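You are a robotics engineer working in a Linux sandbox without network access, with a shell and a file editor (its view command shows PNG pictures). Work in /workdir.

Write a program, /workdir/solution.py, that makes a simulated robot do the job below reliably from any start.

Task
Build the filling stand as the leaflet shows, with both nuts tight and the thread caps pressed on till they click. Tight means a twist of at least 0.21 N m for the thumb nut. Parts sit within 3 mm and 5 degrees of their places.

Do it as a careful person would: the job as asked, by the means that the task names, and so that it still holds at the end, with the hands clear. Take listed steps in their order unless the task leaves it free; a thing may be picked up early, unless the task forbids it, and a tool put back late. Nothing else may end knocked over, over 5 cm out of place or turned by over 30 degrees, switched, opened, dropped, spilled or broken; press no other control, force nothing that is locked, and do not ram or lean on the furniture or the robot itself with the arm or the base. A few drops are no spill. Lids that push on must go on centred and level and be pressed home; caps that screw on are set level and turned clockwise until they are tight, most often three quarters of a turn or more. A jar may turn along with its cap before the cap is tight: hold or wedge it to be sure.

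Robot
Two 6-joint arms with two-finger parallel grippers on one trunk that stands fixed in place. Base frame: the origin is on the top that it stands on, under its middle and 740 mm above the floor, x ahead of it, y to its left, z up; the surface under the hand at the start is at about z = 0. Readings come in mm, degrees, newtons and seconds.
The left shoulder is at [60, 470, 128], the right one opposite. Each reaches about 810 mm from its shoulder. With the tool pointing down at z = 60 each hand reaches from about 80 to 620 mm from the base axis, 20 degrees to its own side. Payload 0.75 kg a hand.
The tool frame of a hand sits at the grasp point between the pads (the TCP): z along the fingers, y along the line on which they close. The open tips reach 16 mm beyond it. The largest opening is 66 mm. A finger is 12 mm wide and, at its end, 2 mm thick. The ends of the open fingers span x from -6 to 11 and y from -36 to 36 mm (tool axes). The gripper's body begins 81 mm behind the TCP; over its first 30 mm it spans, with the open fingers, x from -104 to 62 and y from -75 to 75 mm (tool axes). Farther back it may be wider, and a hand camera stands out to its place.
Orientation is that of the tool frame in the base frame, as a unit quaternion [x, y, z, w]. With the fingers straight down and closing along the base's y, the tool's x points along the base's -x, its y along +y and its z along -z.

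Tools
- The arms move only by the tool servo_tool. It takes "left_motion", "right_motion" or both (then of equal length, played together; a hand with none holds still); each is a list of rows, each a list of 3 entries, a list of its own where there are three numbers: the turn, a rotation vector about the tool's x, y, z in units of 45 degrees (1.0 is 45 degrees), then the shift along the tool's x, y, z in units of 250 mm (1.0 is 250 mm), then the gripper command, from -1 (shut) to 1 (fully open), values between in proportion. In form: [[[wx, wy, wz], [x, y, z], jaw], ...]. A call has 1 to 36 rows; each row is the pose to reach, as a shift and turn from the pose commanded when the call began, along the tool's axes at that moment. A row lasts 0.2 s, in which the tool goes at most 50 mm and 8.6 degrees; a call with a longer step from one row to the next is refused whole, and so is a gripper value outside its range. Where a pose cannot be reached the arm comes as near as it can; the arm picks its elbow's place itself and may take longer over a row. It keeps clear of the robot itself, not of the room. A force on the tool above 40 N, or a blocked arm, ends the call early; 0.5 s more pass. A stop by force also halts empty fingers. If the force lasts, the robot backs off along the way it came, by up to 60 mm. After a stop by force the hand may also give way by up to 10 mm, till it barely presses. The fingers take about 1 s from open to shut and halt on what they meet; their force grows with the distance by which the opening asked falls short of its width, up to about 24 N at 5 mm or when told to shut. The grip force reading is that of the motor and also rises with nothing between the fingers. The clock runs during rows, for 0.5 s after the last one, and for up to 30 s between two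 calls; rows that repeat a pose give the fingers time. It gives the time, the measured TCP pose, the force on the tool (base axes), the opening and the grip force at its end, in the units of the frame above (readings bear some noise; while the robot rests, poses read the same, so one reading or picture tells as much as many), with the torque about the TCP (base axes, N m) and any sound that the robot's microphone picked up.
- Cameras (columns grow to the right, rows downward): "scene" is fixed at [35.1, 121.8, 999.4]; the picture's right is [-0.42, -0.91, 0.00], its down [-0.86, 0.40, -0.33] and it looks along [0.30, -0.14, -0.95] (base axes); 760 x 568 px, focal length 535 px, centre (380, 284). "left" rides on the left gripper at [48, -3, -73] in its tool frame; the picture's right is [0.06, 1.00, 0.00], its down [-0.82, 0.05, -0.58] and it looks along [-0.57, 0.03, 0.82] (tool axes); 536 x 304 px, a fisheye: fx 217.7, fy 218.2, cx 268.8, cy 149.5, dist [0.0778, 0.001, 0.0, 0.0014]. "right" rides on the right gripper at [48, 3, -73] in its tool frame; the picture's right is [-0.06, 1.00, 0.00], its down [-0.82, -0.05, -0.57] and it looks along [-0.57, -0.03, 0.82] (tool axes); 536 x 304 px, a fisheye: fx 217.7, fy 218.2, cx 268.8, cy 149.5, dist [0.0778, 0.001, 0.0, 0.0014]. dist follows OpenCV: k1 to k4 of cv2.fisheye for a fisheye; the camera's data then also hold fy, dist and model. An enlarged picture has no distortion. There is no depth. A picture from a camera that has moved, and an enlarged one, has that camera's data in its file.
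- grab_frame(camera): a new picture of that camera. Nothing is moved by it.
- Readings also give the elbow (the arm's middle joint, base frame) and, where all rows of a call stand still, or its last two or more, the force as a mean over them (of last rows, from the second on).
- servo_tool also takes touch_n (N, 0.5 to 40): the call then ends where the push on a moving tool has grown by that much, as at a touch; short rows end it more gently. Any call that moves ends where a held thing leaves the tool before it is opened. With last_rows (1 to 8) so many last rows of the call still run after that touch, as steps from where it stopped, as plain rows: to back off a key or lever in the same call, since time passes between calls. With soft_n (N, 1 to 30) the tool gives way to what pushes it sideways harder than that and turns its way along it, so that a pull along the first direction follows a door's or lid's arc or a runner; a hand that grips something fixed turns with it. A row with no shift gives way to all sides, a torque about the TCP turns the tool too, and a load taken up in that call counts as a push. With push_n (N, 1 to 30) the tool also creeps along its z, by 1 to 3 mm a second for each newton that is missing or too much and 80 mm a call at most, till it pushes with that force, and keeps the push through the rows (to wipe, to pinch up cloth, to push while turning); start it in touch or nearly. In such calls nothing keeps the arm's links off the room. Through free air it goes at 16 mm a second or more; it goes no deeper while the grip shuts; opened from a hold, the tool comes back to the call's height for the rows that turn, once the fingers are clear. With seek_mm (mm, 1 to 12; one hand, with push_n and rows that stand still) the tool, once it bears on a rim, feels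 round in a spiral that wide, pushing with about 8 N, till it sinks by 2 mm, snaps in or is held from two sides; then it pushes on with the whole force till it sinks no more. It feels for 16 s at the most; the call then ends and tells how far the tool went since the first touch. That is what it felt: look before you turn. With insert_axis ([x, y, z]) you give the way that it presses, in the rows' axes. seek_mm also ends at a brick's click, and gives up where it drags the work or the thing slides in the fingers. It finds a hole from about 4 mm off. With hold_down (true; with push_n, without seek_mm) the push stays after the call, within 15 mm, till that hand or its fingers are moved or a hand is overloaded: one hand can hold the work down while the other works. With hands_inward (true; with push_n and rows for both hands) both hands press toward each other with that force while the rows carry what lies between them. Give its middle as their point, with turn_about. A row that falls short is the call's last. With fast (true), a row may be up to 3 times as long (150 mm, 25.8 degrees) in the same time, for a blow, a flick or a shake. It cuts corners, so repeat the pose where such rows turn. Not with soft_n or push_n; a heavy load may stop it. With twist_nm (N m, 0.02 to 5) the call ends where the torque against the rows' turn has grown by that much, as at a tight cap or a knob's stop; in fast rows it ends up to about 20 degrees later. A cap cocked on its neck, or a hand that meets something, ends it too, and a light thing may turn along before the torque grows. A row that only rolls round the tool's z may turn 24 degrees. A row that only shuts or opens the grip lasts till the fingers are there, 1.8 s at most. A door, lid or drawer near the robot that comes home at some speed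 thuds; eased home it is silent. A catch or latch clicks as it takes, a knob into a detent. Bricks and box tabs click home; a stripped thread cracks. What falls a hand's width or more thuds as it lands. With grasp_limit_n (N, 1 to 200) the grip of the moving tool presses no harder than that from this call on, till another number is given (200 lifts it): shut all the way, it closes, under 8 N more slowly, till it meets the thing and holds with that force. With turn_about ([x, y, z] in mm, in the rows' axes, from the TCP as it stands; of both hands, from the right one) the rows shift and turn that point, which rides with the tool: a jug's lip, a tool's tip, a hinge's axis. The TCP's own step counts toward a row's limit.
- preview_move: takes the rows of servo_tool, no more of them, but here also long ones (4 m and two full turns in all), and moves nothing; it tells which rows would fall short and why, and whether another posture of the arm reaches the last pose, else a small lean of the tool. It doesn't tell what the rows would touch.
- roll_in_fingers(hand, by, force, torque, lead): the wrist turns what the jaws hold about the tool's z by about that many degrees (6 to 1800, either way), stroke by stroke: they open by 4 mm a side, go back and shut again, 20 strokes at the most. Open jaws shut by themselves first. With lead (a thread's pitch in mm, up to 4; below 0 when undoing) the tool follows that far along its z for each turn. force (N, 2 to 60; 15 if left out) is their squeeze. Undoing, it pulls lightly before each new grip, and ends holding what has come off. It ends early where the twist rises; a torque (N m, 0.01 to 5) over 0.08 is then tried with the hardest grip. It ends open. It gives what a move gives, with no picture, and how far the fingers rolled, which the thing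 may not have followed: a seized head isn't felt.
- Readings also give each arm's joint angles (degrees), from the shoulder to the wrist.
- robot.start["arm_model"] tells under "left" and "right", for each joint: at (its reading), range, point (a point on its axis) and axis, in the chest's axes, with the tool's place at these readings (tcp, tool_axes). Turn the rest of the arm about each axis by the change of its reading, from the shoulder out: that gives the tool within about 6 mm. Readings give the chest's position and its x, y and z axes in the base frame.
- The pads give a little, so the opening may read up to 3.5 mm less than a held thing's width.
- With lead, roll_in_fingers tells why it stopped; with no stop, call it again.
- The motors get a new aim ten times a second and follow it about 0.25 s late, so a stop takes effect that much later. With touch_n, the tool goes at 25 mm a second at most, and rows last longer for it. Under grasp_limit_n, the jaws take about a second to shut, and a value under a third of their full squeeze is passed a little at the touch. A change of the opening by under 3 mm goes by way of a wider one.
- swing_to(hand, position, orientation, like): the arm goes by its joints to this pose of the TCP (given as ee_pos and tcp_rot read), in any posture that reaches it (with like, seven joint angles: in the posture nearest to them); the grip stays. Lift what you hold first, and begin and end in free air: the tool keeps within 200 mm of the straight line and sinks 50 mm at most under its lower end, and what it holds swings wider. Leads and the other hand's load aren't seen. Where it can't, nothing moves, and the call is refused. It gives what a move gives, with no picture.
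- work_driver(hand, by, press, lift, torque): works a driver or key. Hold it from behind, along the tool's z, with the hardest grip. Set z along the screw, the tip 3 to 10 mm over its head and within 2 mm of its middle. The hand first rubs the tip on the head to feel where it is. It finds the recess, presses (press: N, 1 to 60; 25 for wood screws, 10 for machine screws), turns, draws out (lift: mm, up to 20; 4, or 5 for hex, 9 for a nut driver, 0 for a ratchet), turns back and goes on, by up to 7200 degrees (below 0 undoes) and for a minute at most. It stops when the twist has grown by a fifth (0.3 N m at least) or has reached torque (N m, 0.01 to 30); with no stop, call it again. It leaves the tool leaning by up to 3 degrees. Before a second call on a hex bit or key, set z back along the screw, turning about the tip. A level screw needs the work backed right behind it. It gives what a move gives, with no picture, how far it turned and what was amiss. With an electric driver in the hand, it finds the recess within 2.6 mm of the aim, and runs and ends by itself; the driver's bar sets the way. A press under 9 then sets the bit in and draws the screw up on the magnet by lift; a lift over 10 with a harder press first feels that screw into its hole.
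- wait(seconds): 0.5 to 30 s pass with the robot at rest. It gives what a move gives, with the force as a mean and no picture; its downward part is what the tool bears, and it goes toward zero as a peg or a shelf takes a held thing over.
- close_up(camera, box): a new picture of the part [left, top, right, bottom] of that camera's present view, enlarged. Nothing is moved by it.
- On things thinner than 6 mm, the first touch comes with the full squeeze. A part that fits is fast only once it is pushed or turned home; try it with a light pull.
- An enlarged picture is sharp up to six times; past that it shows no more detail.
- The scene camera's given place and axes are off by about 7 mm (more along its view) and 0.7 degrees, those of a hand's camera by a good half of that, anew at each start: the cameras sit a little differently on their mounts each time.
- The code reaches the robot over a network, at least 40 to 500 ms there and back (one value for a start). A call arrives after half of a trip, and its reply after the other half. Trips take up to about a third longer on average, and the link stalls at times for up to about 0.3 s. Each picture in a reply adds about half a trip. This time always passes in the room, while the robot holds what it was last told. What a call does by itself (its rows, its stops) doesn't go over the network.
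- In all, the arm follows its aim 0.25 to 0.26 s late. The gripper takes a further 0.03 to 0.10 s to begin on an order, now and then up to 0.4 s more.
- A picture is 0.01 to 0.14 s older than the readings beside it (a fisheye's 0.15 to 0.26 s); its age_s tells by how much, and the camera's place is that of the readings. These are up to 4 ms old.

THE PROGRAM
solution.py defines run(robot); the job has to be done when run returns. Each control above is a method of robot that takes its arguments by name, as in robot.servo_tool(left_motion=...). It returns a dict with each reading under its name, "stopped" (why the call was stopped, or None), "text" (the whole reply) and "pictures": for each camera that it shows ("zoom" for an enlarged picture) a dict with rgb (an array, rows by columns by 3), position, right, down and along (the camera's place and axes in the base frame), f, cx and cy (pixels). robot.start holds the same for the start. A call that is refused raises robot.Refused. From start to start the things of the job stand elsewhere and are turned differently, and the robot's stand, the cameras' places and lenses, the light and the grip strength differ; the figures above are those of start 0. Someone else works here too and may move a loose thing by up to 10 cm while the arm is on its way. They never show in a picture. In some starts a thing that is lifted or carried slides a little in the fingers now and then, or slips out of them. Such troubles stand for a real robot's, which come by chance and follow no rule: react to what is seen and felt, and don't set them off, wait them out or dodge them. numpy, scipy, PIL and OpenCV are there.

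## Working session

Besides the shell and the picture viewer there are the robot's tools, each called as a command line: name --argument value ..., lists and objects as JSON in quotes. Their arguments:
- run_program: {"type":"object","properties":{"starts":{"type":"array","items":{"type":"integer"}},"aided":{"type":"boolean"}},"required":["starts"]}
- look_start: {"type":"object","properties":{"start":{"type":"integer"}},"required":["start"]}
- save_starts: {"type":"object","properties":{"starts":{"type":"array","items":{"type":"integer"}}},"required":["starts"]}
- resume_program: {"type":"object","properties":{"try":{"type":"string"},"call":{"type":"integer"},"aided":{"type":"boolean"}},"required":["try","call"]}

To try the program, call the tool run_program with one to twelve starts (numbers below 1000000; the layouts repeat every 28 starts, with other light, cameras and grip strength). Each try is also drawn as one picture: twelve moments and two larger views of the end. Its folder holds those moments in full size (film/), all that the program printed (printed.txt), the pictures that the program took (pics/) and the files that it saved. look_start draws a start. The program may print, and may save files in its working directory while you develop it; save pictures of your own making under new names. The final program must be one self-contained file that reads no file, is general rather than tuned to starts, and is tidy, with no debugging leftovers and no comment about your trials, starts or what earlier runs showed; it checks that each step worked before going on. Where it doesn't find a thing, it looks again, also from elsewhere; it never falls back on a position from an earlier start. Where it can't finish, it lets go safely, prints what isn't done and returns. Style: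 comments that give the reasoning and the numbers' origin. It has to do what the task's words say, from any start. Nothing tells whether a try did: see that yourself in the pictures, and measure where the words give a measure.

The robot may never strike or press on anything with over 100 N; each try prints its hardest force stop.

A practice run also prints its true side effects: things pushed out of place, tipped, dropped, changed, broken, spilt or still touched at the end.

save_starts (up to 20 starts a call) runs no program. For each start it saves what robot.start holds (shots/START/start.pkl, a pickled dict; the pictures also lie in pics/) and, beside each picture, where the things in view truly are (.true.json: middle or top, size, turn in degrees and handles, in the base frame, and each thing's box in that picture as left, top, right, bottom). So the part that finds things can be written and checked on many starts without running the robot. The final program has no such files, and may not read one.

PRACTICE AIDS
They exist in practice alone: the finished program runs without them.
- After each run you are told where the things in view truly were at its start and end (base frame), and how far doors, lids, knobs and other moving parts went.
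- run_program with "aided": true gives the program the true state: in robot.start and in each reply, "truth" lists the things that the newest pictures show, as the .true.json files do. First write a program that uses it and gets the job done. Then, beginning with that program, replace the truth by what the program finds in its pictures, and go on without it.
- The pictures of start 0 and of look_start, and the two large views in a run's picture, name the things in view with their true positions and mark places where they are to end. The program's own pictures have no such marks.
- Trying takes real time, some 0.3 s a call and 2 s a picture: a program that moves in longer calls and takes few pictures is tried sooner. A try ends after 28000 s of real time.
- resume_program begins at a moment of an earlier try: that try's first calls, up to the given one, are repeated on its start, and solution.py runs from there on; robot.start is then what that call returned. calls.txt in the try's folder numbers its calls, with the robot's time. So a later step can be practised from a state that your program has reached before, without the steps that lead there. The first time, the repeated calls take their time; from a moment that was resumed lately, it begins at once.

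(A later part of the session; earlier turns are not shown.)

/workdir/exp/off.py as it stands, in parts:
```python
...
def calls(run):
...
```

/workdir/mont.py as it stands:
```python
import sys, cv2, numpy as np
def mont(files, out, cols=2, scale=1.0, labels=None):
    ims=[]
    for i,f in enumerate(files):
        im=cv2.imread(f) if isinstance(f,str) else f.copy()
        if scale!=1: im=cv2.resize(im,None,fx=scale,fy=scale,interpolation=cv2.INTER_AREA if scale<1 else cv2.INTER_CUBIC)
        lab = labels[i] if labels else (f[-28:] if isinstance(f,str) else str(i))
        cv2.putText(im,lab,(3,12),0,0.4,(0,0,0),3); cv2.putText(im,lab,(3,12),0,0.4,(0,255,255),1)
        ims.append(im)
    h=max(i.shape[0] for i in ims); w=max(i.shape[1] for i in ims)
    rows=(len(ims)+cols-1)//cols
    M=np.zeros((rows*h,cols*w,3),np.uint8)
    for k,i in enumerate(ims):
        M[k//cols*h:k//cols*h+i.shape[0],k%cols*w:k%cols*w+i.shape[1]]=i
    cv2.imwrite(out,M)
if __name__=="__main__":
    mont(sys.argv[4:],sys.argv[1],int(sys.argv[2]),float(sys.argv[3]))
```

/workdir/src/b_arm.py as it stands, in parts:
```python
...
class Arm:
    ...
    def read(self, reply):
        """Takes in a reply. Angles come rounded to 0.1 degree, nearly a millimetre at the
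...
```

run_program --starts '[0,1,2,3,4,6,7,11]' --aided true

```text
start 0: the program ran to its end; ended at 2132 s after 852 calls; force stops 0; side effects: none; picture: runs/014_start0/film.png
truly, at the start (base frame, mm): stand base middle [298.0, -110.0, 111.0], turned -87.0 degrees; drip tray middle [408.0, -90.0, 11.0], turned -89.0 degrees; uncapped bottle middle [293.0, -457.0, 77.0], turned 155.0 degrees; filling funnel middle [346.0, 107.0, 41.0], turned -92.0 degrees; funnel rail middle [509.0, -115.0, 18.0], turned -90.0 degrees; uncapped bottle middle [565.0, -418.0, 77.0], turned 100.0 degrees; filling funnel middle [569.0, 166.0, 39.0], turned 108.0 degrees; strainer middle [381.0, -407.0, 9.0], turned -13.0 degrees; strainer middle [220.0, -371.0, 9.0], turned 31.0 degrees; uncapped bottle middle [341.0, -316.0, 77.0], turned -21.0 degrees; filling funnel middle [258.0, 109.0, 41.0], turned -92.0 degrees; funnel lid middle [360.0, 232.0, 13.0], turned -72.0 degrees; funnel lid middle [477.0, 231.0, 13.0], turned 98.0 degrees; spacer middle [148.0, 143.0, 25.0], turned 77.0 degrees; strainer middle [138.0, -105.0, 9.0], turned 10.0 degrees; spacer middle [470.0, -297.0, 25.0], turned 140.0 degrees
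truly, at the end (base frame, mm): stand base middle [298.0, -110.0, 111.0], turned -87.0 degrees; drip tray middle [297.0, -111.0, 25.0], turned -87.0 degrees; uncapped bottle middle [298.0, -112.0, 95.0], turned -157.0 degrees; filling funnel middle [346.0, 107.0, 41.0], turned -92.0 degrees; funnel rail middle [509.0, -115.0, 18.0], turned -90.0 degrees; uncapped bottle middle [379.0, -160.0, 41.0], turned 79.0 degrees; filling funnel middle [569.0, 166.0, 39.0], turned 108.0 degrees; strainer middle [381.0, -407.0, 9.0], turned -13.0 degrees; strainer middle [220.0, -371.0, 9.0], turned 31.0 degrees; uncapped bottle middle [293.0, -43.0, 95.0], turned -4.0 degrees; filling funnel middle [258.0, 109.0, 41.0], turned -92.0 degrees; funnel lid middle [360.0, 232.0, 13.0], turned -72.0 degrees; funnel lid middle [477.0, 231.0, 13.0], turned 98.0 degrees; spacer middle [148.0, 143.0, 25.0], turned 77.0 degrees; strainer middle [138.0, -105.0, 9.0], turned 10.0 degrees; spacer middle [470.0, -297.0, 25.0], turned 140.0 degrees
Not done: bottle, spacer, rail, nut, cap, funnel, strainer, lid
real 2854 s, cpu 495 s, 852 calls, 469 MB

start 1: the program ran to its end; ended at 726 s after 317 calls; force stops 0; side effects: none; picture: runs/014_start1/film.png
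truly, at the start (base frame, mm): stand base middle [327.0, -172.0, 111.0], turned -93.0 degrees; drip tray middle [433.0, -169.0, 11.0], turned -90.0 degrees; uncapped bottle middle [154.0, -125.0, 77.0], turned -167.0 degrees; filling funnel middle [177.0, 64.0, 39.0], turned 90.0 degrees; funnel rail middle [506.0, -144.0, 18.0], turned -89.0 degrees; uncapped bottle middle [338.0, -463.0, 77.0], turned 125.0 degrees; filling funnel middle [551.0, 120.0, 39.0], turned -151.0 degrees; strainer middle [455.0, -428.0, 9.0], turned 157.0 degrees; strainer middle [596.0, -515.0, 9.0], turned -41.0 degrees; uncapped bottle middle [434.0, -341.0, 77.0], turned -85.0 degrees; filling funnel middle [404.0, 125.0, 39.0], turned -174.0 degrees; funnel lid middle [196.0, -35.0, 13.0], turned -10.0 degrees; funnel lid middle [55.0, 114.0, 13.0], turned -25.0 degrees; spacer middle [220.0, -148.0, 25.0], turned -153.0 degrees; strainer middle [114.0, -314.0, 9.0], turned -131.0 degrees; spacer middle [252.0, -388.0, 25.0], turned 109.0 degrees
truly, at the end (base frame, mm): stand base middle [327.0, -172.0, 111.0], turned -93.0 degrees; drip tray middle [327.0, -172.0, 25.0], turned -93.0 degrees; uncapped bottle middle [406.0, -183.0, 40.0], turned 36.0 degrees; filling funnel middle [177.0, 64.0, 39.0], turned 90.0 degrees; funnel rail middle [506.0, -144.0, 18.0], turned -89.0 degrees; uncapped bottle middle [338.0, -463.0, 77.0], turned 125.0 degrees; filling funnel middle [551.0, 120.0, 39.0], turned -151.0 degrees; strainer middle [455.0, -428.0, 9.0], turned 157.0 degrees; strainer middle [596.0, -515.0, 9.0], turned -41.0 degrees; uncapped bottle middle [434.0, -341.0, 77.0], turned -85.0 degrees; filling funnel middle [421.0, 122.0, 19.0], turned -150.0 degrees; funnel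 lid middle [196.0, -35.0, 13.0], turned -10.0 degrees; funnel lid middle [55.0, 114.0, 13.0], turned -25.0 degrees; spacer middle [220.0, -148.0, 25.0], turned -153.0 degrees; strainer middle [114.0, -314.0, 9.0], turned -131.0 degrees; spacer middle [252.0, -388.0, 25.0], turned 109.0 degrees
bottle: the fingers met 0 mm instead of the bottle
bottle: the fingers met 0 mm instead of the bottle
bottle: the fingers met 0 mm instead of the bottle
bottle: the fingers met 0 mm instead of the bottle
Not done: bottle, spacer, rail, nut, cap, funnel, strainer, lid
real 1070 s, cpu 169 s, 317 calls, 457 MB

start 2: the program ran to its end; ended at 1932 s after 1007 calls; force stops 0; side effects: none; picture: runs/014_start2/film.png
truly, at the start (base frame, mm): stand base middle [325.0, -102.0, 111.0], turned -88.0 degrees; drip tray middle [428.0, -115.0, 11.0], turned -90.0 degrees; uncapped bottle middle [62.0, -130.0, 77.0], turned -69.0 degrees; filling funnel middle [485.0, 151.0, 39.0], turned -103.0 degrees; funnel rail middle [499.0, -107.0, 18.0], turned -91.0 degrees; uncapped bottle middle [123.0, -266.0, 77.0], turned 26.0 degrees; filling funnel middle [216.0, -73.0, 39.0], turned 95.0 degrees; strainer middle [322.0, -423.0, 9.0], turned 54.0 degrees; strainer middle [260.0, -331.0, 9.0], turned -141.0 degrees; uncapped bottle middle [418.0, -364.0, 77.0], turned -74.0 degrees; filling funnel middle [208.0, 15.0, 39.0], turned 85.0 degrees; funnel lid middle [374.0, 204.0, 13.0], turned 91.0 degrees; funnel lid middle [102.0, 102.0, 13.0], turned -129.0 degrees; spacer middle [198.0, -273.0, 25.0], turned 60.0 degrees; strainer middle [408.0, -463.0, 9.0], turned -52.0 degrees; spacer middle [202.0, -205.0, 25.0], turned -60.0 degrees
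truly, at the end (base frame, mm): stand base middle [415.0, -73.0, 111.0], turned -71.0 degrees; drip tray middle [415.0, -72.0, 25.0], turned -71.0 degrees; uncapped bottle middle [395.0, -7.0, 95.0], turned -80.0 degrees; filling funnel middle [394.0, -7.0, 199.0], turned -159.0 degrees; funnel rail middle [415.0, -72.0, 188.0], turned -71.0 degrees; uncapped bottle middle [413.0, -72.0, 95.0], turned 30.0 degrees; filling funnel middle [415.0, -71.0, 199.0], turned 71.0 degrees; strainer middle [437.0, -136.0, 227.0], turned 43.0 degrees; strainer middle [416.0, -72.0, 227.0], turned 163.0 degrees; uncapped bottle middle [438.0, -135.0, 95.0], turned -24.0 degrees; filling funnel middle [437.0, -136.0, 199.0], turned 74.0 degrees; funnel lid middle [436.0, -135.0, 244.0], turned -10.0 degrees; funnel lid middle [394.0, -6.0, 244.0], turned 161.0 degrees; spacer middle [455.0, -194.0, 159.0], turned 64.0 degrees; strainer middle [394.0, -7.0, 227.0], turned 57.0 degrees; spacer middle [374.0, 48.0, 159.0], turned 113.0 degrees
nut: the stand is not where it was
PRETEND
nut: the stand is not where it was
PRETEND
nut: the nut does not get tight
The filling stand is built.
real 2773 s, cpu 142 s, 1007 calls, 299 MB

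start 3: the program ran to its end; ended at 1881 s after 981 calls; force stops 1, the hardest at 40 N; side effects: none; picture: runs/014_start3/film.png
truly, at the start (base frame, mm): stand base middle [318.0, -115.0, 111.0], turned -90.0 degrees; drip tray middle [420.0, -138.0, 11.0], turned -91.0 degrees; uncapped bottle middle [357.0, -396.0, 77.0], turned -133.0 degrees; filling funnel middle [114.0, -146.0, 39.0], turned 178.0 degrees; funnel rail middle [502.0, -123.0, 18.0], turned -91.0 degrees; uncapped bottle middle [111.0, -293.0, 77.0], turned -121.0 degrees; filling funnel middle [444.0, 98.0, 41.0], turned -94.0 degrees; strainer middle [462.0, -341.0, 9.0], turned -81.0 degrees; strainer middle [579.0, -451.0, 9.0], turned -154.0 degrees; uncapped bottle middle [336.0, -311.0, 77.0], turned -21.0 degrees; filling funnel middle [138.0, -66.0, 39.0], turned 87.0 degrees; funnel lid middle [324.0, 231.0, 13.0], turned -71.0 degrees; funnel lid middle [605.0, 125.0, 13.0], turned 147.0 degrees; spacer middle [98.0, 46.0, 25.0], turned -141.0 degrees; strainer middle [396.0, -474.0, 9.0], turned -167.0 degrees; spacer middle [185.0, -233.0, 25.0], turned 123.0 degrees
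truly, at the end (base frame, mm): stand base middle [400.0, -83.0, 111.0], turned -52.0 degrees; drip tray middle [400.0, -82.0, 25.0], turned -52.0 degrees; uncapped bottle middle [400.0, -83.0, 96.0], turned -49.0 degrees; filling funnel middle [114.0, -146.0, 39.0], turned 178.0 degrees; funnel rail middle [399.0, -82.0, 188.0], turned -53.0 degrees; uncapped bottle middle [443.0, -136.0, 96.0], turned -113.0 degrees; filling funnel middle [443.0, 106.0, 41.0], turned -94.0 degrees; strainer middle [462.0, -341.0, 9.0], turned -81.0 degrees; strainer middle [579.0, -451.0, 9.0], turned -154.0 degrees; uncapped bottle middle [360.0, -29.0, 95.0], turned 17.0 degrees; filling funnel middle [138.0, -66.0, 39.0], turned 87.0 degrees; funnel lid middle [324.0, 231.0, 13.0], turned -71.0 degrees; funnel lid middle [605.0, 125.0, 13.0], turned 147.0 degrees; spacer middle [322.0, 18.0, 159.0], turned -31.0 degrees; strainer middle [396.0, -474.0, 9.0], turned -167.0 degrees; spacer middle [478.0, -184.0, 160.0], turned 148.0 degrees
nut: the nut is not where it was
nut: the stand is not where it was
PRETEND
nut: the stand is not where it was
PRETEND
nut: the nut is not on its stud
cap: the fingers met 0 mm instead of the cap
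cap: the right arm was stopped: refused: row 1 steps farther than a row can; nothing moved
cap: the fingers met 0 mm instead of the cap
cap: the fingers met 0 mm instead of the cap
cap: the fingers met 0 mm instead of the cap
cap: the fingers met 0 mm instead of the cap
Not done: cap, funnel, strainer, lid
real 2507 s, cpu 187 s, 981 calls, 299 MB

start 4: the program ran to its end; ended at 854 s after 396 calls; force stops 0; side effects: fill funnel is still touched; picture: runs/014_start4/film.png
truly, at the start (base frame, mm): stand base middle [333.0, -106.0, 111.0], turned -89.0 degrees; drip tray middle [428.0, -115.0, 11.0], turned -90.0 degrees; uncapped bottle middle [267.0, -489.0, 77.0], turned 89.0 degrees; filling funnel middle [296.0, 147.0, 39.0], turned 3.0 degrees; funnel rail middle [501.0, -104.0, 18.0], turned -90.0 degrees; uncapped bottle middle [207.0, -297.0, 77.0], turned 112.0 degrees; filling funnel middle [432.0, 148.0, 39.0], turned -91.0 degrees; strainer middle [546.0, -397.0, 9.0], turned -54.0 degrees; strainer middle [285.0, -317.0, 9.0], turned 99.0 degrees; uncapped bottle middle [378.0, -332.0, 77.0], turned -145.0 degrees; filling funnel middle [139.0, -93.0, 39.0], turned 99.0 degrees; funnel lid middle [139.0, 212.0, 13.0], turned 38.0 degrees; funnel lid middle [533.0, 180.0, 13.0], turned 159.0 degrees; spacer middle [170.0, -15.0, 25.0], turned -23.0 degrees; strainer middle [383.0, -448.0, 9.0], turned 158.0 degrees; spacer middle [140.0, -369.0, 25.0], turned -104.0 degrees
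truly, at the end (base frame, mm): stand base middle [332.0, -106.0, 111.0], turned -89.0 degrees; drip tray middle [332.0, -107.0, 25.0], turned -89.0 degrees; uncapped bottle middle [409.0, -148.0, 40.0], turned 151.0 degrees; filling funnel middle [296.0, 147.0, 39.0], turned 3.0 degrees; funnel rail middle [501.0, -104.0, 18.0], turned -90.0 degrees; uncapped bottle middle [333.0, -38.0, 95.0], turned 113.0 degrees; filling funnel middle [264.0, 532.0, 333.0], turned -80.0 degrees; strainer middle [546.0, -397.0, 9.0], turned -54.0 degrees; strainer middle [285.0, -317.0, 9.0], turned 99.0 degrees; uncapped bottle middle [333.0, -109.0, 95.0], turned -115.0 degrees; filling funnel middle [139.0, -93.0, 39.0], turned 99.0 degrees; funnel lid middle [139.0, 212.0, 13.0], turned 38.0 degrees; funnel lid middle [533.0, 180.0, 13.0], turned 159.0 degrees; spacer middle [170.0, -15.0, 25.0], turned -23.0 degrees; strainer middle [383.0, -448.0, 9.0], turned 158.0 degrees; spacer middle [140.0, -369.0, 25.0], turned -104.0 degrees
bottle: the bottle does not go in
bottle: the fingers met 0 mm instead of the bottle
bottle: the bottle is not where it was
bottle: the bottle doesn't show in the fingers
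bottle: the bottle doesn't show in the fingers
bottle: the bottle doesn't show in the fingers
bottle: the bottle doesn't show in the fingers
Not done: bottle, spacer, rail, nut, cap, funnel, strainer, lid
real 1324 s, cpu 147 s, 396 calls, 477 MB

start 6: the program ran to its end; ended at 2065 s after 1116 calls; force stops 0; side effects: fill lid is still touched; picture: runs/014_start6/film.png
truly, at the start (base frame, mm): stand base middle [314.0, -179.0, 111.0], turned -93.0 degrees; drip tray middle [430.0, -172.0, 11.0], turned -93.0 degrees; uncapped bottle middle [217.0, -522.0, 77.0], turned 110.0 degrees; filling funnel middle [257.0, 138.0, 39.0], turned 0.0 degrees; funnel rail middle [509.0, -165.0, 18.0], turned -90.0 degrees; uncapped bottle middle [436.0, -496.0, 77.0], turned 32.0 degrees; filling funnel middle [505.0, 48.0, 22.0], turned 62.0 degrees; strainer middle [456.0, -371.0, 9.0], turned 146.0 degrees; strainer middle [153.0, -272.0, 9.0], turned -3.0 degrees; uncapped bottle middle [187.0, -372.0, 77.0], turned 45.0 degrees; filling funnel middle [260.0, 47.0, 41.0], turned -90.0 degrees; funnel lid middle [599.0, 133.0, 13.0], turned -155.0 degrees; funnel lid middle [387.0, 176.0, 13.0], turned 144.0 degrees; spacer middle [88.0, -142.0, 25.0], turned 39.0 degrees; strainer middle [553.0, -533.0, 9.0], turned 141.0 degrees; spacer middle [300.0, -406.0, 25.0], turned -51.0 degrees
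truly, at the end (base frame, mm): stand base middle [242.0, -125.0, 111.0], turned -103.0 degrees; drip tray middle [242.0, -126.0, 25.0], turned -103.0 degrees; uncapped bottle middle [226.0, -193.0, 95.0], turned -159.0 degrees; filling funnel middle [258.0, -59.0, 199.0], turned -10.0 degrees; funnel rail middle [242.0, -125.0, 188.0], turned -103.0 degrees; uncapped bottle middle [241.0, -125.0, 95.0], turned 79.0 degrees; filling funnel middle [243.0, -124.0, 199.0], turned 168.0 degrees; strainer middle [229.0, -190.0, 227.0], turned -137.0 degrees; strainer middle [259.0, -60.0, 227.0], turned -83.0 degrees; uncapped bottle middle [260.0, -62.0, 95.0], turned 45.0 degrees; filling funnel middle [228.0, -191.0, 199.0], turned -28.0 degrees; funnel lid middle [122.0, -63.0, 38.0], turned 129.0 degrees; funnel lid middle [387.0, 176.0, 13.0], turned 144.0 degrees; strainer middle [243.0, -124.0, 227.0], turned 101.0 degrees; spacer middle [213.0, -250.0, 159.0], turned -36.0 degrees; funnel lid middle [113.0, 44.0, 13.0], turned -78.0 degrees
nut: the stand is not where it was
PRETEND
nut: the stand is not where it was
PRETEND
nut: the nut is not on its stud
funnel: the fingers met 0 mm instead of the funnel
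funnel: the right arm finds no free way
funnel: the right arm finds no free way
WATCHDOG real-time limit of the development build
real 3005 s, cpu 189 s, 1116 calls, 390 MB

start 7: the program ran to its end; ended at 2182 s after 1002 calls; force stops 1, the hardest at 40 N; side effects: none; picture: runs/014_start7/film.png
truly, at the start (base frame, mm): stand base middle [313.0, -140.0, 111.0], turned -90.0 degrees; drip tray middle [421.0, -140.0, 11.0], turned -90.0 degrees; uncapped bottle middle [496.0, -322.0, 77.0], turned -154.0 degrees; filling funnel middle [42.0, 152.0, 39.0], turned 102.0 degrees; funnel rail middle [509.0, -115.0, 18.0], turned -90.0 degrees; uncapped bottle middle [145.0, -336.0, 77.0], turned -28.0 degrees; filling funnel middle [93.0, 9.0, 39.0], turned -96.0 degrees; strainer middle [130.0, -252.0, 9.0], turned 121.0 degrees; strainer middle [466.0, -403.0, 9.0], turned -15.0 degrees; uncapped bottle middle [391.0, -475.0, 77.0], turned 101.0 degrees; filling funnel middle [80.0, -98.0, 39.0], turned 83.0 degrees; funnel lid middle [435.0, 178.0, 13.0], turned 121.0 degrees; funnel lid middle [504.0, 283.0, 13.0], turned -135.0 degrees; spacer middle [236.0, -120.0, 25.0], turned 133.0 degrees; strainer middle [252.0, -456.0, 9.0], turned 16.0 degrees; spacer middle [360.0, -371.0, 25.0], turned -3.0 degrees
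truly, at the end (base frame, mm): stand base middle [260.0, -121.0, 111.0], turned -100.0 degrees; drip tray middle [259.0, -121.0, 25.0], turned -100.0 degrees; uncapped bottle middle [258.0, -121.0, 95.0], turned -133.0 degrees; filling funnel middle [42.0, 152.0, 39.0], turned 102.0 degrees; funnel rail middle [261.0, -120.0, 188.0], turned -100.0 degrees; uncapped bottle middle [269.0, -54.0, 95.0], turned -33.0 degrees; filling funnel middle [93.0, 9.0, 39.0], turned -96.0 degrees; strainer middle [130.0, -252.0, 9.0], turned 121.0 degrees; strainer middle [466.0, -403.0, 9.0], turned -15.0 degrees; uncapped bottle middle [247.0, -188.0, 95.0], turned -21.0 degrees; filling funnel middle [80.0, -98.0, 39.0], turned 83.0 degrees; funnel lid middle [435.0, 178.0, 13.0], turned 121.0 degrees; funnel lid middle [504.0, 283.0, 13.0], turned -135.0 degrees; spacer middle [281.0, 5.0, 159.0], turned 161.0 degrees; strainer middle [252.0, -456.0, 9.0], turned 16.0 degrees; spacer middle [239.0, -247.0, 159.0], turned 0.0 degrees
rail: the rail has slipped out of the fingers
rail: the rail has slipped out of the fingers
nut: the nut is not on its stud
PRETEND
nut: the nut is not on its stud
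PRETEND
nut: the stand is not where it was
cap: no hand finds a way to bring a cap to its place
cap: no hand finds a way to bring a cap to its place
cap: no hand finds a way to bring a cap to its place
cap: no hand finds a way to bring a cap to its place
WATCHDOG real-time limit of the development build
real 3006 s, cpu 217 s, 1002 calls, 458 MB

start 11: the program ran to its end; ended at 1572 s after 760 calls; force stops 0; side effects: none; picture: runs/014_start11/film.png
truly, at the start (base frame, mm): stand base middle [296.0, -103.0, 111.0], turned -81.0 degrees; drip tray middle [422.0, -155.0, 11.0], turned -94.0 degrees; uncapped bottle middle [465.0, -460.0, 77.0], turned 178.0 degrees; filling funnel middle [348.0, 97.0, 41.0], turned -90.0 degrees; funnel rail middle [509.0, -115.0, 18.0], turned -90.0 degrees; uncapped bottle middle [387.0, -396.0, 77.0], turned 2.0 degrees; filling funnel middle [556.0, 245.0, 39.0], turned 76.0 degrees; strainer middle [296.0, -321.0, 9.0], turned 161.0 degrees; strainer middle [534.0, -452.0, 9.0], turned 174.0 degrees; uncapped bottle middle [469.0, -357.0, 77.0], turned -138.0 degrees; filling funnel middle [151.0, 47.0, 39.0], turned -74.0 degrees; funnel lid middle [320.0, 192.0, 13.0], turned 123.0 degrees; funnel lid middle [469.0, 185.0, 13.0], turned -94.0 degrees; spacer middle [428.0, 14.0, 25.0], turned 169.0 degrees; strainer middle [300.0, -412.0, 9.0], turned -18.0 degrees; spacer middle [122.0, -94.0, 25.0], turned -85.0 degrees
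truly, at the end (base frame, mm): stand base middle [319.0, -85.0, 111.0], turned -80.0 degrees; drip tray middle [319.0, -85.0, 25.0], turned -79.0 degrees; uncapped bottle middle [332.0, -152.0, 95.0], turned -125.0 degrees; filling funnel middle [348.0, 111.0, 41.0], turned -96.0 degrees; funnel rail middle [319.0, -85.0, 188.0], turned -79.0 degrees; uncapped bottle middle [307.0, -17.0, 95.0], turned 58.0 degrees; filling funnel middle [556.0, 245.0, 39.0], turned 76.0 degrees; strainer middle [296.0, -321.0, 9.0], turned 161.0 degrees; strainer middle [534.0, -452.0, 9.0], turned 174.0 degrees; uncapped bottle middle [320.0, -84.0, 95.0], turned -96.0 degrees; filling funnel middle [151.0, 47.0, 39.0], turned -74.0 degrees; funnel lid middle [320.0, 192.0, 13.0], turned 123.0 degrees; funnel lid middle [469.0, 185.0, 13.0], turned -94.0 degrees; spacer middle [296.0, 41.0, 159.0], turned 135.0 degrees; strainer middle [300.0, -412.0, 9.0], turned -18.0 degrees; spacer middle [343.0, -211.0, 159.0], turned -119.0 degrees
nut: the stand is not where it was
PRETEND
nut: the nut does not get tight
cap: no hand finds a way to bring a cap to its place
cap: no hand finds a way to bring a cap to its place
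cap: no hand finds a way to bring a cap to its place
cap: no hand finds a way to bring a cap to its place
Not done: cap, funnel, strainer, lid
real 2325 s, cpu 124 s, 760 calls, 297 MB
```

```bash
cd /workdir; for s in 0 1 4; do echo "== $s"; awk '/PICK bottle/{f=1} f' runs/014_start$s/trace.txt | cut -c1-170 | head -42; done
```

```text
== 0
  72 PICK bottle [ 297. -460.   -0.] right cost 0.0 lean 0 to [ 302. -112.   18.]
  74    fit bottle loose hand b71 moved [ 0.4  0.2 -0.   0.   0.   0. ]
  75    settle [0.4 0.6 0.7] -> [0.4 0.6 0.7] 0
  76    grip 24.4
  79    fit bottle held hand b58 b92 t98 moved [ 1.  -0.3 -0.6 -0.3 -0.1 -0. ]
  83    settle [-0.3 -0.9  5.2] -> [0.9 0.8 5.6] 3
  87    sink 9.6 -> -0.8 rel [-0.4 -0.7 13.2] 4
  90    sink 2.8 -> -0.8 rel [ 0.2 -0.9 -0.5] 2
  93    fit bottle seated hand b62 b91 t87 moved [ 1.1  0.5 -0.  -0.1  0.   0. ]
  93 PLACED bottle seated True sure True fast False [0. 0. 0. 0. 0. 0.]
  93 PICK bottle [ 568. -421.    0.] right cost 0.0 lean 0 to [ 306. -180.   18.]
  95    fit bottle loose hand b70 moved [ 0.6 -0.3 -0.3  0.   0.1  0. ]
  97    settle [ 0.3 -0.4  2.7] -> [0.2 0.2 0.3] 1
  98    grip 24.5
 101    fit bottle held hand b67 b88 t96 moved [ 0.9  0.4 -2.  -0.   0.3  0. ]
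 107    settle [-0.3 -0.2  5.6] -> [0.6 0.7 6.1] 5
 112    sink 10.1 -> -1.2 rel [ 2.3 -0.8 12.8] 5
 114    sink 1.8 -> -0.1 rel [ 2.2 -0.9  0.2] 1
 117    fit bottle seated hand b28 b85 t83 moved [0. 0. 0. 0. 0. 0.]
 118    fit bottle seated scene b57 b73 t64 moved [ 1.7 -0.9  4.   1.2 -1.   0. ]
 118 PLACED bottle seated False sure True fast False [ 1.7 -0.9  4.   1.2 -1.   0. ]
 118 PICK bottle [ 345. -318.   -1.] right cost 0.0 lean 0 to [298. -45.  19.]
 120    fit bottle loose hand b76 moved [ 0.5  0.7 -0.  -0.   0.   0. ]
 122    settle [-1.9 -0.5  1.2] -> [0.4 0.2 1.3] 1
 123    grip 24.2
 126    fit bottle held hand b57 b79 t75 moved [ 0.8  0.1 -0.4 -0.1 -0.3  0. ]
 130    settle [ 0.2 -0.8  5.4] -> [0.7 0.5 6.1] 3
 134    sink 10.1 -> -0.7 rel [ 0.1 -0.2 13.3] 4
 136    sink 0.8 -> -0.8 rel [ 2.5  0.2 -0.5] 1
 139    fit bottle seated hand b59 b72 t68 moved [ 3.4 -1.5 -1.9 -0.5 -1.1  0. ]
 139 PLACED bottle seated False sure True fast False [ 3.4 -1.5 -1.9 -0.5 -1.1  0. ]
 139 PICK bottle [296. -48.  17.] right cost 0.0 lean 0 to [298. -45.  19.]
 141    fit bottle seated hand b69 b78 t72 moved [ 0.6 -0.4 -0.1 -0.   0.  -0. ]
 143    settle [-1.1 -1.2  1.6] -> [ 0.1 -0.7  1.7] 1
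 144    grip 24.1
 147    fit bottle held hand b64 b78 t79 moved [ 2.1  0.9 -0.1  0.3 -0.8 -0. ]
 149    settle [-0.7 -0.1  6.6] -> [0.6 0.9 6.9] 1
 152    sink 10.9 -> -3.2 rel [ 1.4  0.4 10.8] 3
 154    sink 2.4 -> -2.7 rel [ 0.2  0.1 -2.4] 1
 157    fit bottle seated hand b64 b81 t75 moved [ 0.6  0.1 -0.2 -0.  -0.4  0. ]
 157 PLACED bottle seated True sure True fast False [0. 0. 0. 0. 0. 0.]
 157 PICK bottle [ 305. -182.   22.] right cost 0.0 lean 0 to [ 306. -181.   18.]
== 1
  70 PICK bottle [ 145. -120.    1.] right cost 0.0 lean 0 to [ 318. -166.   18.]
  72    fit bottle loose hand b70 moved [ 0.1  0.6 -0.1  0.   0.   0. ]
  73    settle [-0.2  0.2  1.4] -> [-0.2  0.2  1.4] 0
  74    grip 24.2
  77    fit bottle held hand b52 b84 t98 moved [ 7.8 -2.4 -0.1 -0.9 -3.2 -0. ]
  80    settle [-0.3 -1.6  5.3] -> [0.7 0.8 5.2] 2
  88    sink 9.2 -> -0.3 rel [ 0.2 -0.2 13.7] 8
  93    sink 12.2 -> 12.1 rel [-4.7 -0.2 12.4] 4
  95    fit bottle held hand b49 b87 t98 moved [-6.8 -0.3  1.5 -0.2  2.4  0. ]
  96    fit bottle held scene b44 b93 t79 moved [ -8.8 -14.2   2.1  -5.5   2.7   0. ]
  98    settle [-0.5  0.4  5. ] -> [0.5 0.9 5.1] 1
 105    sink 9.1 -> 1.4 rel [-0.4  0.3 15.4] 7
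 107    fit bottle held hand b45 b87 t97 moved [-0.7  5.   2.   2.   0.4  0. ]
 108    fit bottle held scene b30 b94 t79 moved [0. 0. 0. 0. 0. 0.]
 114    settle [0.6 0.6 7.3] -> [0.7 0.1 4.2] 5
 121    sink 8.2 -> 1.2 rel [-0.9 -1.1 15.2] 7
 122    !! stopped in row 2 (right hand): it sank and bears again, or is held from two sides; the commanded pose is now the measured one None w 24.2
 127    sink 6.9 -> 6.2 rel [-4.  -3.1  6.5] 4
 130    fit bottle seated hand b9 b88 t95 moved [0. 0. 0. 0. 0. 0.]
 131    fit bottle seated scene b5 b89 t80 moved [0. 0. 0. 0. 0. 0.]
 132    fit bottle seated hand b10 b88 t94 moved [0. 0. 0. 0. 0. 0.]
 133    fit bottle seated scene b6 b91 t77 moved [0. 0. 0. 0. 0. 0.]
 133 PLACED bottle seated False sure False fast False [0.  0.  6.5 0.  0.  0. ]
 170    fit base loose scene b67 t95 moved [-0.  -0.1 -0.   0.   0.  -0. ]
 170    fit base loose scene b67 t95 moved [ 0. -0. -0. -0.  0. -0.]
 170 SURVEY 22 missing [] cpu 37 [ 54. 137.  31.] [('bottle', [250.0, 115.0, 21.0, -1.0, 88.0, 1.0])]
 170 PICK bottle [250. 115.  21.] left cost 16.3 lean 90 to [ 100. -180.    0.]
 172    fit bottle loose hand b33 moved [ 1.3 -1.5  0.7  0.   0.1  0. ]
 173    settle [-0.9 -0.2  1.5] -> [-0.9 -0.2  1.5] 0
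 174    grip 0.0
 175 TROUBLE the fingers met 0 mm instead of the bottle
 210    fit base loose scene b65 t95 moved [ 0.  0. -0. -0.  0. -0.]
 210    fit base loose scene b65 t95 moved [ 0.  0. -0. -0.  0. -0.]
 210 SURVEY 22 missing [] cpu 33 [ 54. 137.  31.] [('funnel', [378.0, 130.0, 2.0, 3.0, 69.0, -4.0]), ('bottle', [290.0, 117.0, 25.0, -1.0, 88.0, 1.0])]
 210 PICK bottle [290. 117.  25.] left cost 16.6 lean 70 to [100. -40.   0.]
 212    fit bottle loose hand b30 moved [ 0.5 -2.1 -0.  -0.3 -0.6 -0. ]
 213    settle [-0.  -0.2  0.4] -> [-0.  -0.2  0.4] 0
 214    grip 0.0
 215 TROUBLE the fingers met 0 mm instead of the bottle
 250    fit base loose scene b64 t95 moved [ 0.  0. -0. -0.  0. -0.]
 250    fit base loose scene b65 t95 moved [ 0.  0. -0. -0.  0. -0.]
 250 SURVEY 22 missing [] cpu 26 [ 54. 137.  31.] []
== 4
  61 PICK bottle [ 197. -298.   -1.] right cost 0.2 lean 10 to [320. -38.  18.]
  63    fit bottle loose hand b76 moved [ 0.3  0.2  0.2 -0.   0.  -0. ]
  64    settle [-0.1 -0.5  1.7] -> [-0.1 -0.5  1.7] 0
  65    grip 24.8
  68    fit bottle held hand b62 b82 t79 moved [-0.3  0.4 -0.7 -0.   0.4  0. ]
  73    settle [-0.3 -1.   4. ] -> [0.3 0.6 4.9] 4
  78    sink 8.9 -> -2.5 rel [ 1.2 -0.1 11.5] 5
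  80    sink 1.2 -> -1.9 rel [-1.4 -0.2 -1.6] 1
  83    fit bottle seated hand b51 b87 t77 moved [-0.1  0.9 -0.3  0.2 -0.1  0. ]
  83 PLACED bottle seated True sure True fast False [0. 0. 0. 0. 0. 0.]
  83 PICK bottle [ 368. -331.   -0.] right cost 0.0 lean 0 to [ 322. -106.   18.]
  85    fit bottle loose hand b75 moved [ 0.6  0.3  0.  -0.   0.1 -0. ]
  86    settle [-0.4 -0.9  1.2] -> [-0.4 -0.9  1.2] 0
  87    grip 23.7
  90    fit bottle held hand b62 b89 t88 moved [-0.3  1.5 -0.8  0.4  0.4 -0. ]
  93    settle [-0.3 -0.2  5.2] -> [0.2 1.  5.1] 2
  97    sink 9.1 -> -1.4 rel [ 2.  -0.6 12.6] 4
 100    sink 2.8 -> -0.6 rel [ 1.7 -1.  -0.3] 2
 103    fit bottle seated hand b37 b87 t84 moved [ 0.2 -0.1 -0.1 -0.1 -0.1  0. ]
 103 PLACED bottle seated True sure True fast False [0. 0. 0. 0. 0. 0.]
 103 PICK bottle [ 258. -489.   -0.] right cost 0.1 lean 0 to [ 323. -174.   18.]
 105    fit bottle loose hand b77 moved [ 0.1  0.5 -0.  -0.   0.   0. ]
 106    settle [-0.3 -0.3  1.7] -> [-0.3 -0.3  1.7] 0
 107    grip 24.4
 110    fit bottle held hand b64 b86 t89 moved [-0.4  0.7 -0.7  0.2  0.3 -0. ]
 112    settle [ 2.1 -0.2  6.1] -> [0.6 1.2 6. ] 1
 118    sink 10.0 -> -0.7 rel [ 2.6 -1.3 13.3] 6
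 123    sink 11.4 -> 11.3 rel [-5.3 -0.  11.6] 4
 125    fit bottle held hand b49 b88 t87 moved [-0.6  0.   0.5 -0.2  0.   0. ]
 126    fit bottle held scene b36 b82 t59 moved [ 0.  -0.1  0.  -0.  -0.  -0. ]
 128    settle [ 0.4 -1.   5.4] -> [0.6 1.  5.3] 1
 133    sink 9.3 -> -0.4 rel [ 1.  -0.1 13.6] 5
 138    sink 11.2 -> 11.2 rel [-5.   1.8 11.5] 4
 140    fit bottle held hand b51 b87 t89 moved [-0.   0.4  0.2  0.1 -0.2  0. ]
 141    fit bottle held scene b38 b80 t57 moved [ 0.1  0.   0.   0.  -0.1  0. ]
 145    settle [ 1.6 -0.1  8. ] -> [0.6 0.7 5.2] 3
 156    sink 9.2 -> 0.3 rel [-1.3  0.9 14.3] 11
 181    sink 13.7 -> 9.2 rel [-5.9  2.5  9.5] 24
 183    fit bottle held hand b48 b84 t82 moved [-5.3 -4.7 -0.2 -1.6  2.4 -0. ]
 184    fit bottle held scene b28 b82 t60 moved [0. 0. 0. 0. 0. 0.]
 189    settle [0.3 1.1 5.7] -> [1.  1.1 5.9] 4
 193    sink 9.9 -> -0.4 rel [ 1.4  0.7 13.6] 4
```

```bash
cd /workdir; for s in 2 ; do echo "== $s"; awk '/TIGHTEN/{f=1} f' runs/014_start$s/trace.txt | cut -c1-170 | head -70; done
```

```text
== 2
 284 TIGHTEN [323.  29. 200.]
 286    fit nut seated hand n85 b82 r78 moved [ 0.1  0.  -0.3  0.1 -0.2 -0. ]
 288    settle [-0.1  1.4  2. ] -> [-0.1 -0.7  0.5] 1
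 289    grip 27.3
 291    stroke from 7.4 to 130 twist 0.06 w 26.2 lean 0 [-0.6  0.5 12.1]
 292    settle [ 0.5 -0.  -0.5] -> [ 0.5 -0.  -0.5] 0
 294    fit nut seated hand n85 b76 r92 moved [ 0.   0.  -0.7  0.  -0.2 -0. ]
 296    settle [-0.3 -2.1 -1.1] -> [-0.   0.3  0.9] 2
 297    grip 26.1
 299    stroke from 6.6 to 130 twist 0.07 w 26.1 lean 0 [-0.4 -0.2 13.3]
 300    settle [-0.5  0.9  0.9] -> [-0.5  0.9  0.9] 0
 302    fit nut seated hand n92 b76 r65 moved [ 0.  -0.   1.   0.  -0.1 -0. ] [ 0.3  4.4  0.  -0.  -0.   2.1]
 304    settle [-0.8 -1.1  1.3] -> [-0.5 -0.   1.8] 2
 305    grip 26.1
 307    stroke from 7.6 to 130 twist 0.11 w 26.1 lean 0 [-0.8  0.2 12. ]
 308    settle [-0.8  1.9 -1.5] -> [-0.8  1.9 -1.5] 0
 310    fit nut seated hand n82 b79 r96 moved [-0.  -0.  -2.3  0.  -0.  -0. ]
 311    settle [-2.8  1.  -1.7] -> [-0.4  0.3 -4.8] 1
 312    grip 26.1
 314    stroke from 5.3 to 130 twist 0.08 w 26.1 lean 0 [-1.1 -0.2  8.8]
 316    settle [-1.5  2.8 -6.7] -> [-0.5  1.  -3.8] 1
 318    fit nut seated hand n86 b74 r95 moved [-0.  -0.  -1.1  0.  -0.  -0. ]
 320    settle [-2.5  1.8 -2.2] -> [ 0.3  0.1 -4. ] 2
 321    grip 26.1
 323    stroke from 4.2 to 130 twist 0.04 w 26.1 lean 0 [-0.8 -0.4 10.5]
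 324    settle [-0.1  0.6 -3.6] -> [-0.1  0.6 -3.6] 0
 326    fit nut seated hand n82 b83 r70 moved [ 0. -0. -0.  0. -0. -0.]
 330    settle [-1.1  0.7 -4.8] -> [-0.6  0.5  0.9] 4
 331    grip 26.3
 333    stroke from 4.2 to 129 twist 0.06 w 26.3 lean 0 [-1.  -0.5 12.1]
 335    settle [-1.2  2.9 -1.3] -> [-0.5  0.1 -1.9] 1
 337    fit nut seated hand n84 b80 r88 moved [-0.   0.  -1.8  0.  -0.  -0. ] [-0.3 -4.3 -0.   0.   0.  -2. ]
 339    settle [-2.  -1.2 -2.3] -> [-0.6  0.6 -0.9] 2
 340    grip 26.5
 342    stroke from 2.4 to 130 twist 0.02 w 26.1 lean 0 [-0.6 -0.2 11.1]
 343    settle [-0.4  1.7 -2.4] -> [-0.4  1.7 -2.4] 0
 345    fit nut seated hand n82 b80 r95 moved [-0.   0.  -0.9  0.  -0.1 -0. ] [ 0.4  4.1  0.  -0.  -0.   2.1]
 350    settle [-1.8  2.7 -2.7] -> [-0.1 -0.7 -2. ] 5
 351    grip 26.1
 353    stroke from 1.5 to 129 twist 0.23 w 12.8 lean 0 [ 0.4  3.9 11.5]
 356    settle [ 3.4  1.4 -2.5] -> [-0.3  0.7  0.1] 2
 358    fit nut seated hand n77 b84 r95 moved [-0.   0.  -0.5  0.  -0.  -0. ] [-0.2 -3.1 -0.   0.   0.  -1.4]
 362    settle [-2.3  1.3  0. ] -> [ 0.2 -0.1 -1.6] 4
 363    grip 27.0
 364    !! stopped in row 20 (left hand): the held thing left the tool; the commanded pose is now the measured one None w 0.2
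 365    stroke from 0.9 to -23 twist -0.02 w 0.2 lean 0 [-2.4  0.9 10.4]
 367    settle [ 0.5  3.  -2.6] -> [ 0.4 -1.2 -0.7] 1
 369    fit nut seated hand n13 b25 r15 moved [0. 0. 0. 0. 0. 0.]
 370    fit nut seated scene b1 t9 r10 moved [-0. -0. -0. -0.  0. -0.]
 370 TROUBLE the stand is not where it was
 408    fit base loose scene b61 t71 r72 s65 s38 n30 moved [-10.1  34.2   0.1  -0.   -0.    3.3]
 408    fit base loose scene b62 t71 r73 s66 s38 n29 moved [-0. -0.  0.  0. -0.  0.]
 408 SURVEY 22 missing [] cpu 12 [ 52. 137.  31.] [('base', [363.0, -87.0, 0.0, -0.0, 0.0, -83.0]), ('tray', [363.0, -87.0, 15.0, 0.0, 0.0, -83.0]), ('rail', [364.0, -87.
 408 TIGHTEN [348.  39. 195.]
 411    fit nut seated hand n85 b86 r84 moved [-0.  -0.  -1.8 -0.  -0.   0. ]
 412    settle [ 0.5  0.2 -1.6] -> [ 0.5  0.2 -1.6] 0
 413    grip 26.8
 414    !! stopped in row 26 (left hand): the held thing left the tool; the commanded pose is now the measured one None w 0.0
 415    stroke from 0.9 to 16 twist 0.04 w 0.0 lean 0 [-14.9  14.6  10.3]
 432    settle [11.2 15.8 -4.7] -> [11.6  8.6  6.2] 16
 434    fit nut seated hand n23 b18 t5 r7 moved [0. 0. 0. 0. 0. 0.]
 435    fit nut seated scene b3 t3 r12 s4 moved [-0. -0. -0.  0. -0. -0.]
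 435 pretend fast
 435 TROUBLE the stand is not where it was
 470    fit base loose scene b32 t54 r35 s37 s27 n45 moved [-10.6  54.6   0.2  -0.   -0.    9.5]
 470    fit base loose scene b59 t66 r75 s62 s60 n45 moved [-1.   2.1  0.  -0.  -0.   2.4]
 470 SURVEY 22 missing [] cpu 9 [ 52. 137.  31.] [('base', [417.0, -68.0, 0.0, 0.0, 0.0, -71.0]), ('tray', [418.0, -68.0, 15.0, 0.0, 0.0, -71.0]), ('rail', [419.0, -68.0,
 470 PICK nut [ 415. -282.    0.] right cost 0.8 lean 0 to [ 460. -190.  199.]
 473    fit nut loose hand n92 moved [-0.2 -0.1 -0.1 -0.   0.  -0. ]
 477    settle [-0.6  1.4  2. ] -> [ 0.2  1.2 -0.4] 3
```

```bash
cd /workdir; export OMP_NUM_THREADS=1; cat > tmp/t20.py <<'E'
exec(open('/workdir/exp/off.py').read())
C=calls('runs/014_start4')
for i in (105,110,111,118,123,125,126):
    r=C[i][2]; print(i,C[i][0],[ {k:v for k,v in t.items() if k not in('box',)} for t in r.get('truth',[]) if 'bottle' in t['name'] and t['centre'][2]>100 or 'tray' in t['name']][:2])
C=calls('runs/014_start2')
for i in range(299,303): print(i,C[i][0],C[i][2]['time'] if 'time' in C[i][2] else '',C[i][2].get('left_joint angles'),[p.get('age_s') for p in C[i][2]['pictures'].values()])
for i in range(308,311): print(i,C[i][0],C[i][2]['time'] if 'time' in C[i][2] else '',C[i][2].get('left_joint angles'),[p.get('age_s') for p in C[i][2]['pictures'].values()])
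E
python3 tmp/t20.py; rm -f tmp/m.png; python3 mont.py tmp/m.png 3 0.6 runs/014_start4/ov_0110_bottle.jpg runs/014_start4/ov_0125_bottle.jpg runs/014_start4/ov_0126_bottle_scene.jpg runs/014_start1/ov_0077_bottle.jpg runs/014_start1/ov_0095_bottle.jpg runs/014_start1/ov_0096_bottle_scene.jpg
```

```text
105 close_up [{'name': 'drip tray', 'centre': [333.0, -106.0, 25.0], 'size': [226.0, 59.0, 22.0], 'yaw': -89.0, 'tilt': 0, 'foot_top_z': [14.0, 36.0]}]
110 close_up [{'name': 'drip tray', 'centre': [333.0, -106.0, 25.0], 'size': [226.0, 59.0, 22.0], 'yaw': -89.0, 'tilt': 0, 'foot_top_z': [14.0, 36.0]}, {'name': 'uncapped bottle', 'centre': [334.0, -175.0, 164.0], 'size': [50.0, 48.0, 154.0], 'yaw': 60.0, 'tilt': 0, 'foot_top_z': [87.0, 241.0]}]
111 servo_tool [{'name': 'drip tray', 'centre': [333.0, -106.0, 25.0], 'size': [226.0, 59.0, 22.0], 'yaw': -89.0, 'tilt': 0, 'foot_top_z': [14.0, 36.0]}, {'name': 'uncapped bottle', 'centre': [335.0, -175.0, 121.0], 'size': [50.0, 48.0, 154.0], 'yaw': 60.0, 'tilt': 1, 'foot_top_z': [43.0, 198.0]}]
118 servo_tool [{'name': 'drip tray', 'centre': [333.0, -106.0, 25.0], 'size': [226.0, 59.0, 22.0], 'yaw': -89.0, 'tilt': 0, 'foot_top_z': [14.0, 36.0]}, {'name': 'uncapped bottle', 'centre': [334.0, -175.0, 110.0], 'size': [50.0, 48.0, 154.0], 'yaw': 60.0, 'tilt': 1, 'foot_top_z': [33.0, 187.0]}]
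123 servo_tool [{'name': 'drip tray', 'centre': [333.0, -106.0, 25.0], 'size': [226.0, 59.0, 22.0], 'yaw': -89.0, 'tilt': 0, 'foot_top_z': [14.0, 36.0]}, {'name': 'uncapped bottle', 'centre': [334.0, -175.0, 108.0], 'size': [50.0, 48.0, 154.0], 'yaw': 60.0, 'tilt': 1, 'foot_top_z': [31.0, 186.0]}]
125 close_up [{'name': 'drip tray', 'centre': [333.0, -106.0, 25.0], 'size': [226.0, 59.0, 22.0], 'yaw': -89.0, 'tilt': 0, 'foot_top_z': [14.0, 36.0]}, {'name': 'uncapped bottle', 'centre': [331.0, -178.0, 166.0], 'size': [50.0, 48.0, 154.0], 'yaw': 59.0, 'tilt': 2, 'foot_top_z': [88.0, 244.0]}]
126 close_up [{'name': 'drip tray', 'centre': [333.0, -106.0, 25.0], 'size': [226.0, 59.0, 22.0], 'yaw': -89.0, 'tilt': 0, 'foot_top_z': [14.0, 36.0]}, {'name': 'uncapped bottle', 'centre': [331.0, -179.0, 166.0], 'size': [50.0, 48.0, 154.0], 'yaw': 59.0, 'tilt': 2, 'foot_top_z': [88.0, 244.0]}]
299 servo_tool 546.9 [58.5, 35.8, 0.0, 37.8, 3.1, 106.2, -129.7] []
300 servo_tool 547.9 [58.5, 35.8, 0.0, 37.6, 3.1, 106.6, -129.8] []
301 servo_tool 551.7 [58.5, 35.7, 0.0, 37.5, 3.3, 106.3, 159.4] []
302 close_up  None [0.236]
308 servo_tool 571.9 [58.6, 35.6, 0.0, 38.1, 3.0, 106.4, -129.8] []
309 servo_tool 575.8 [58.6, 35.6, 0.0, 38.8, 3.3, 106.3, 159.5] []
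310 close_up  None [0.239]
```

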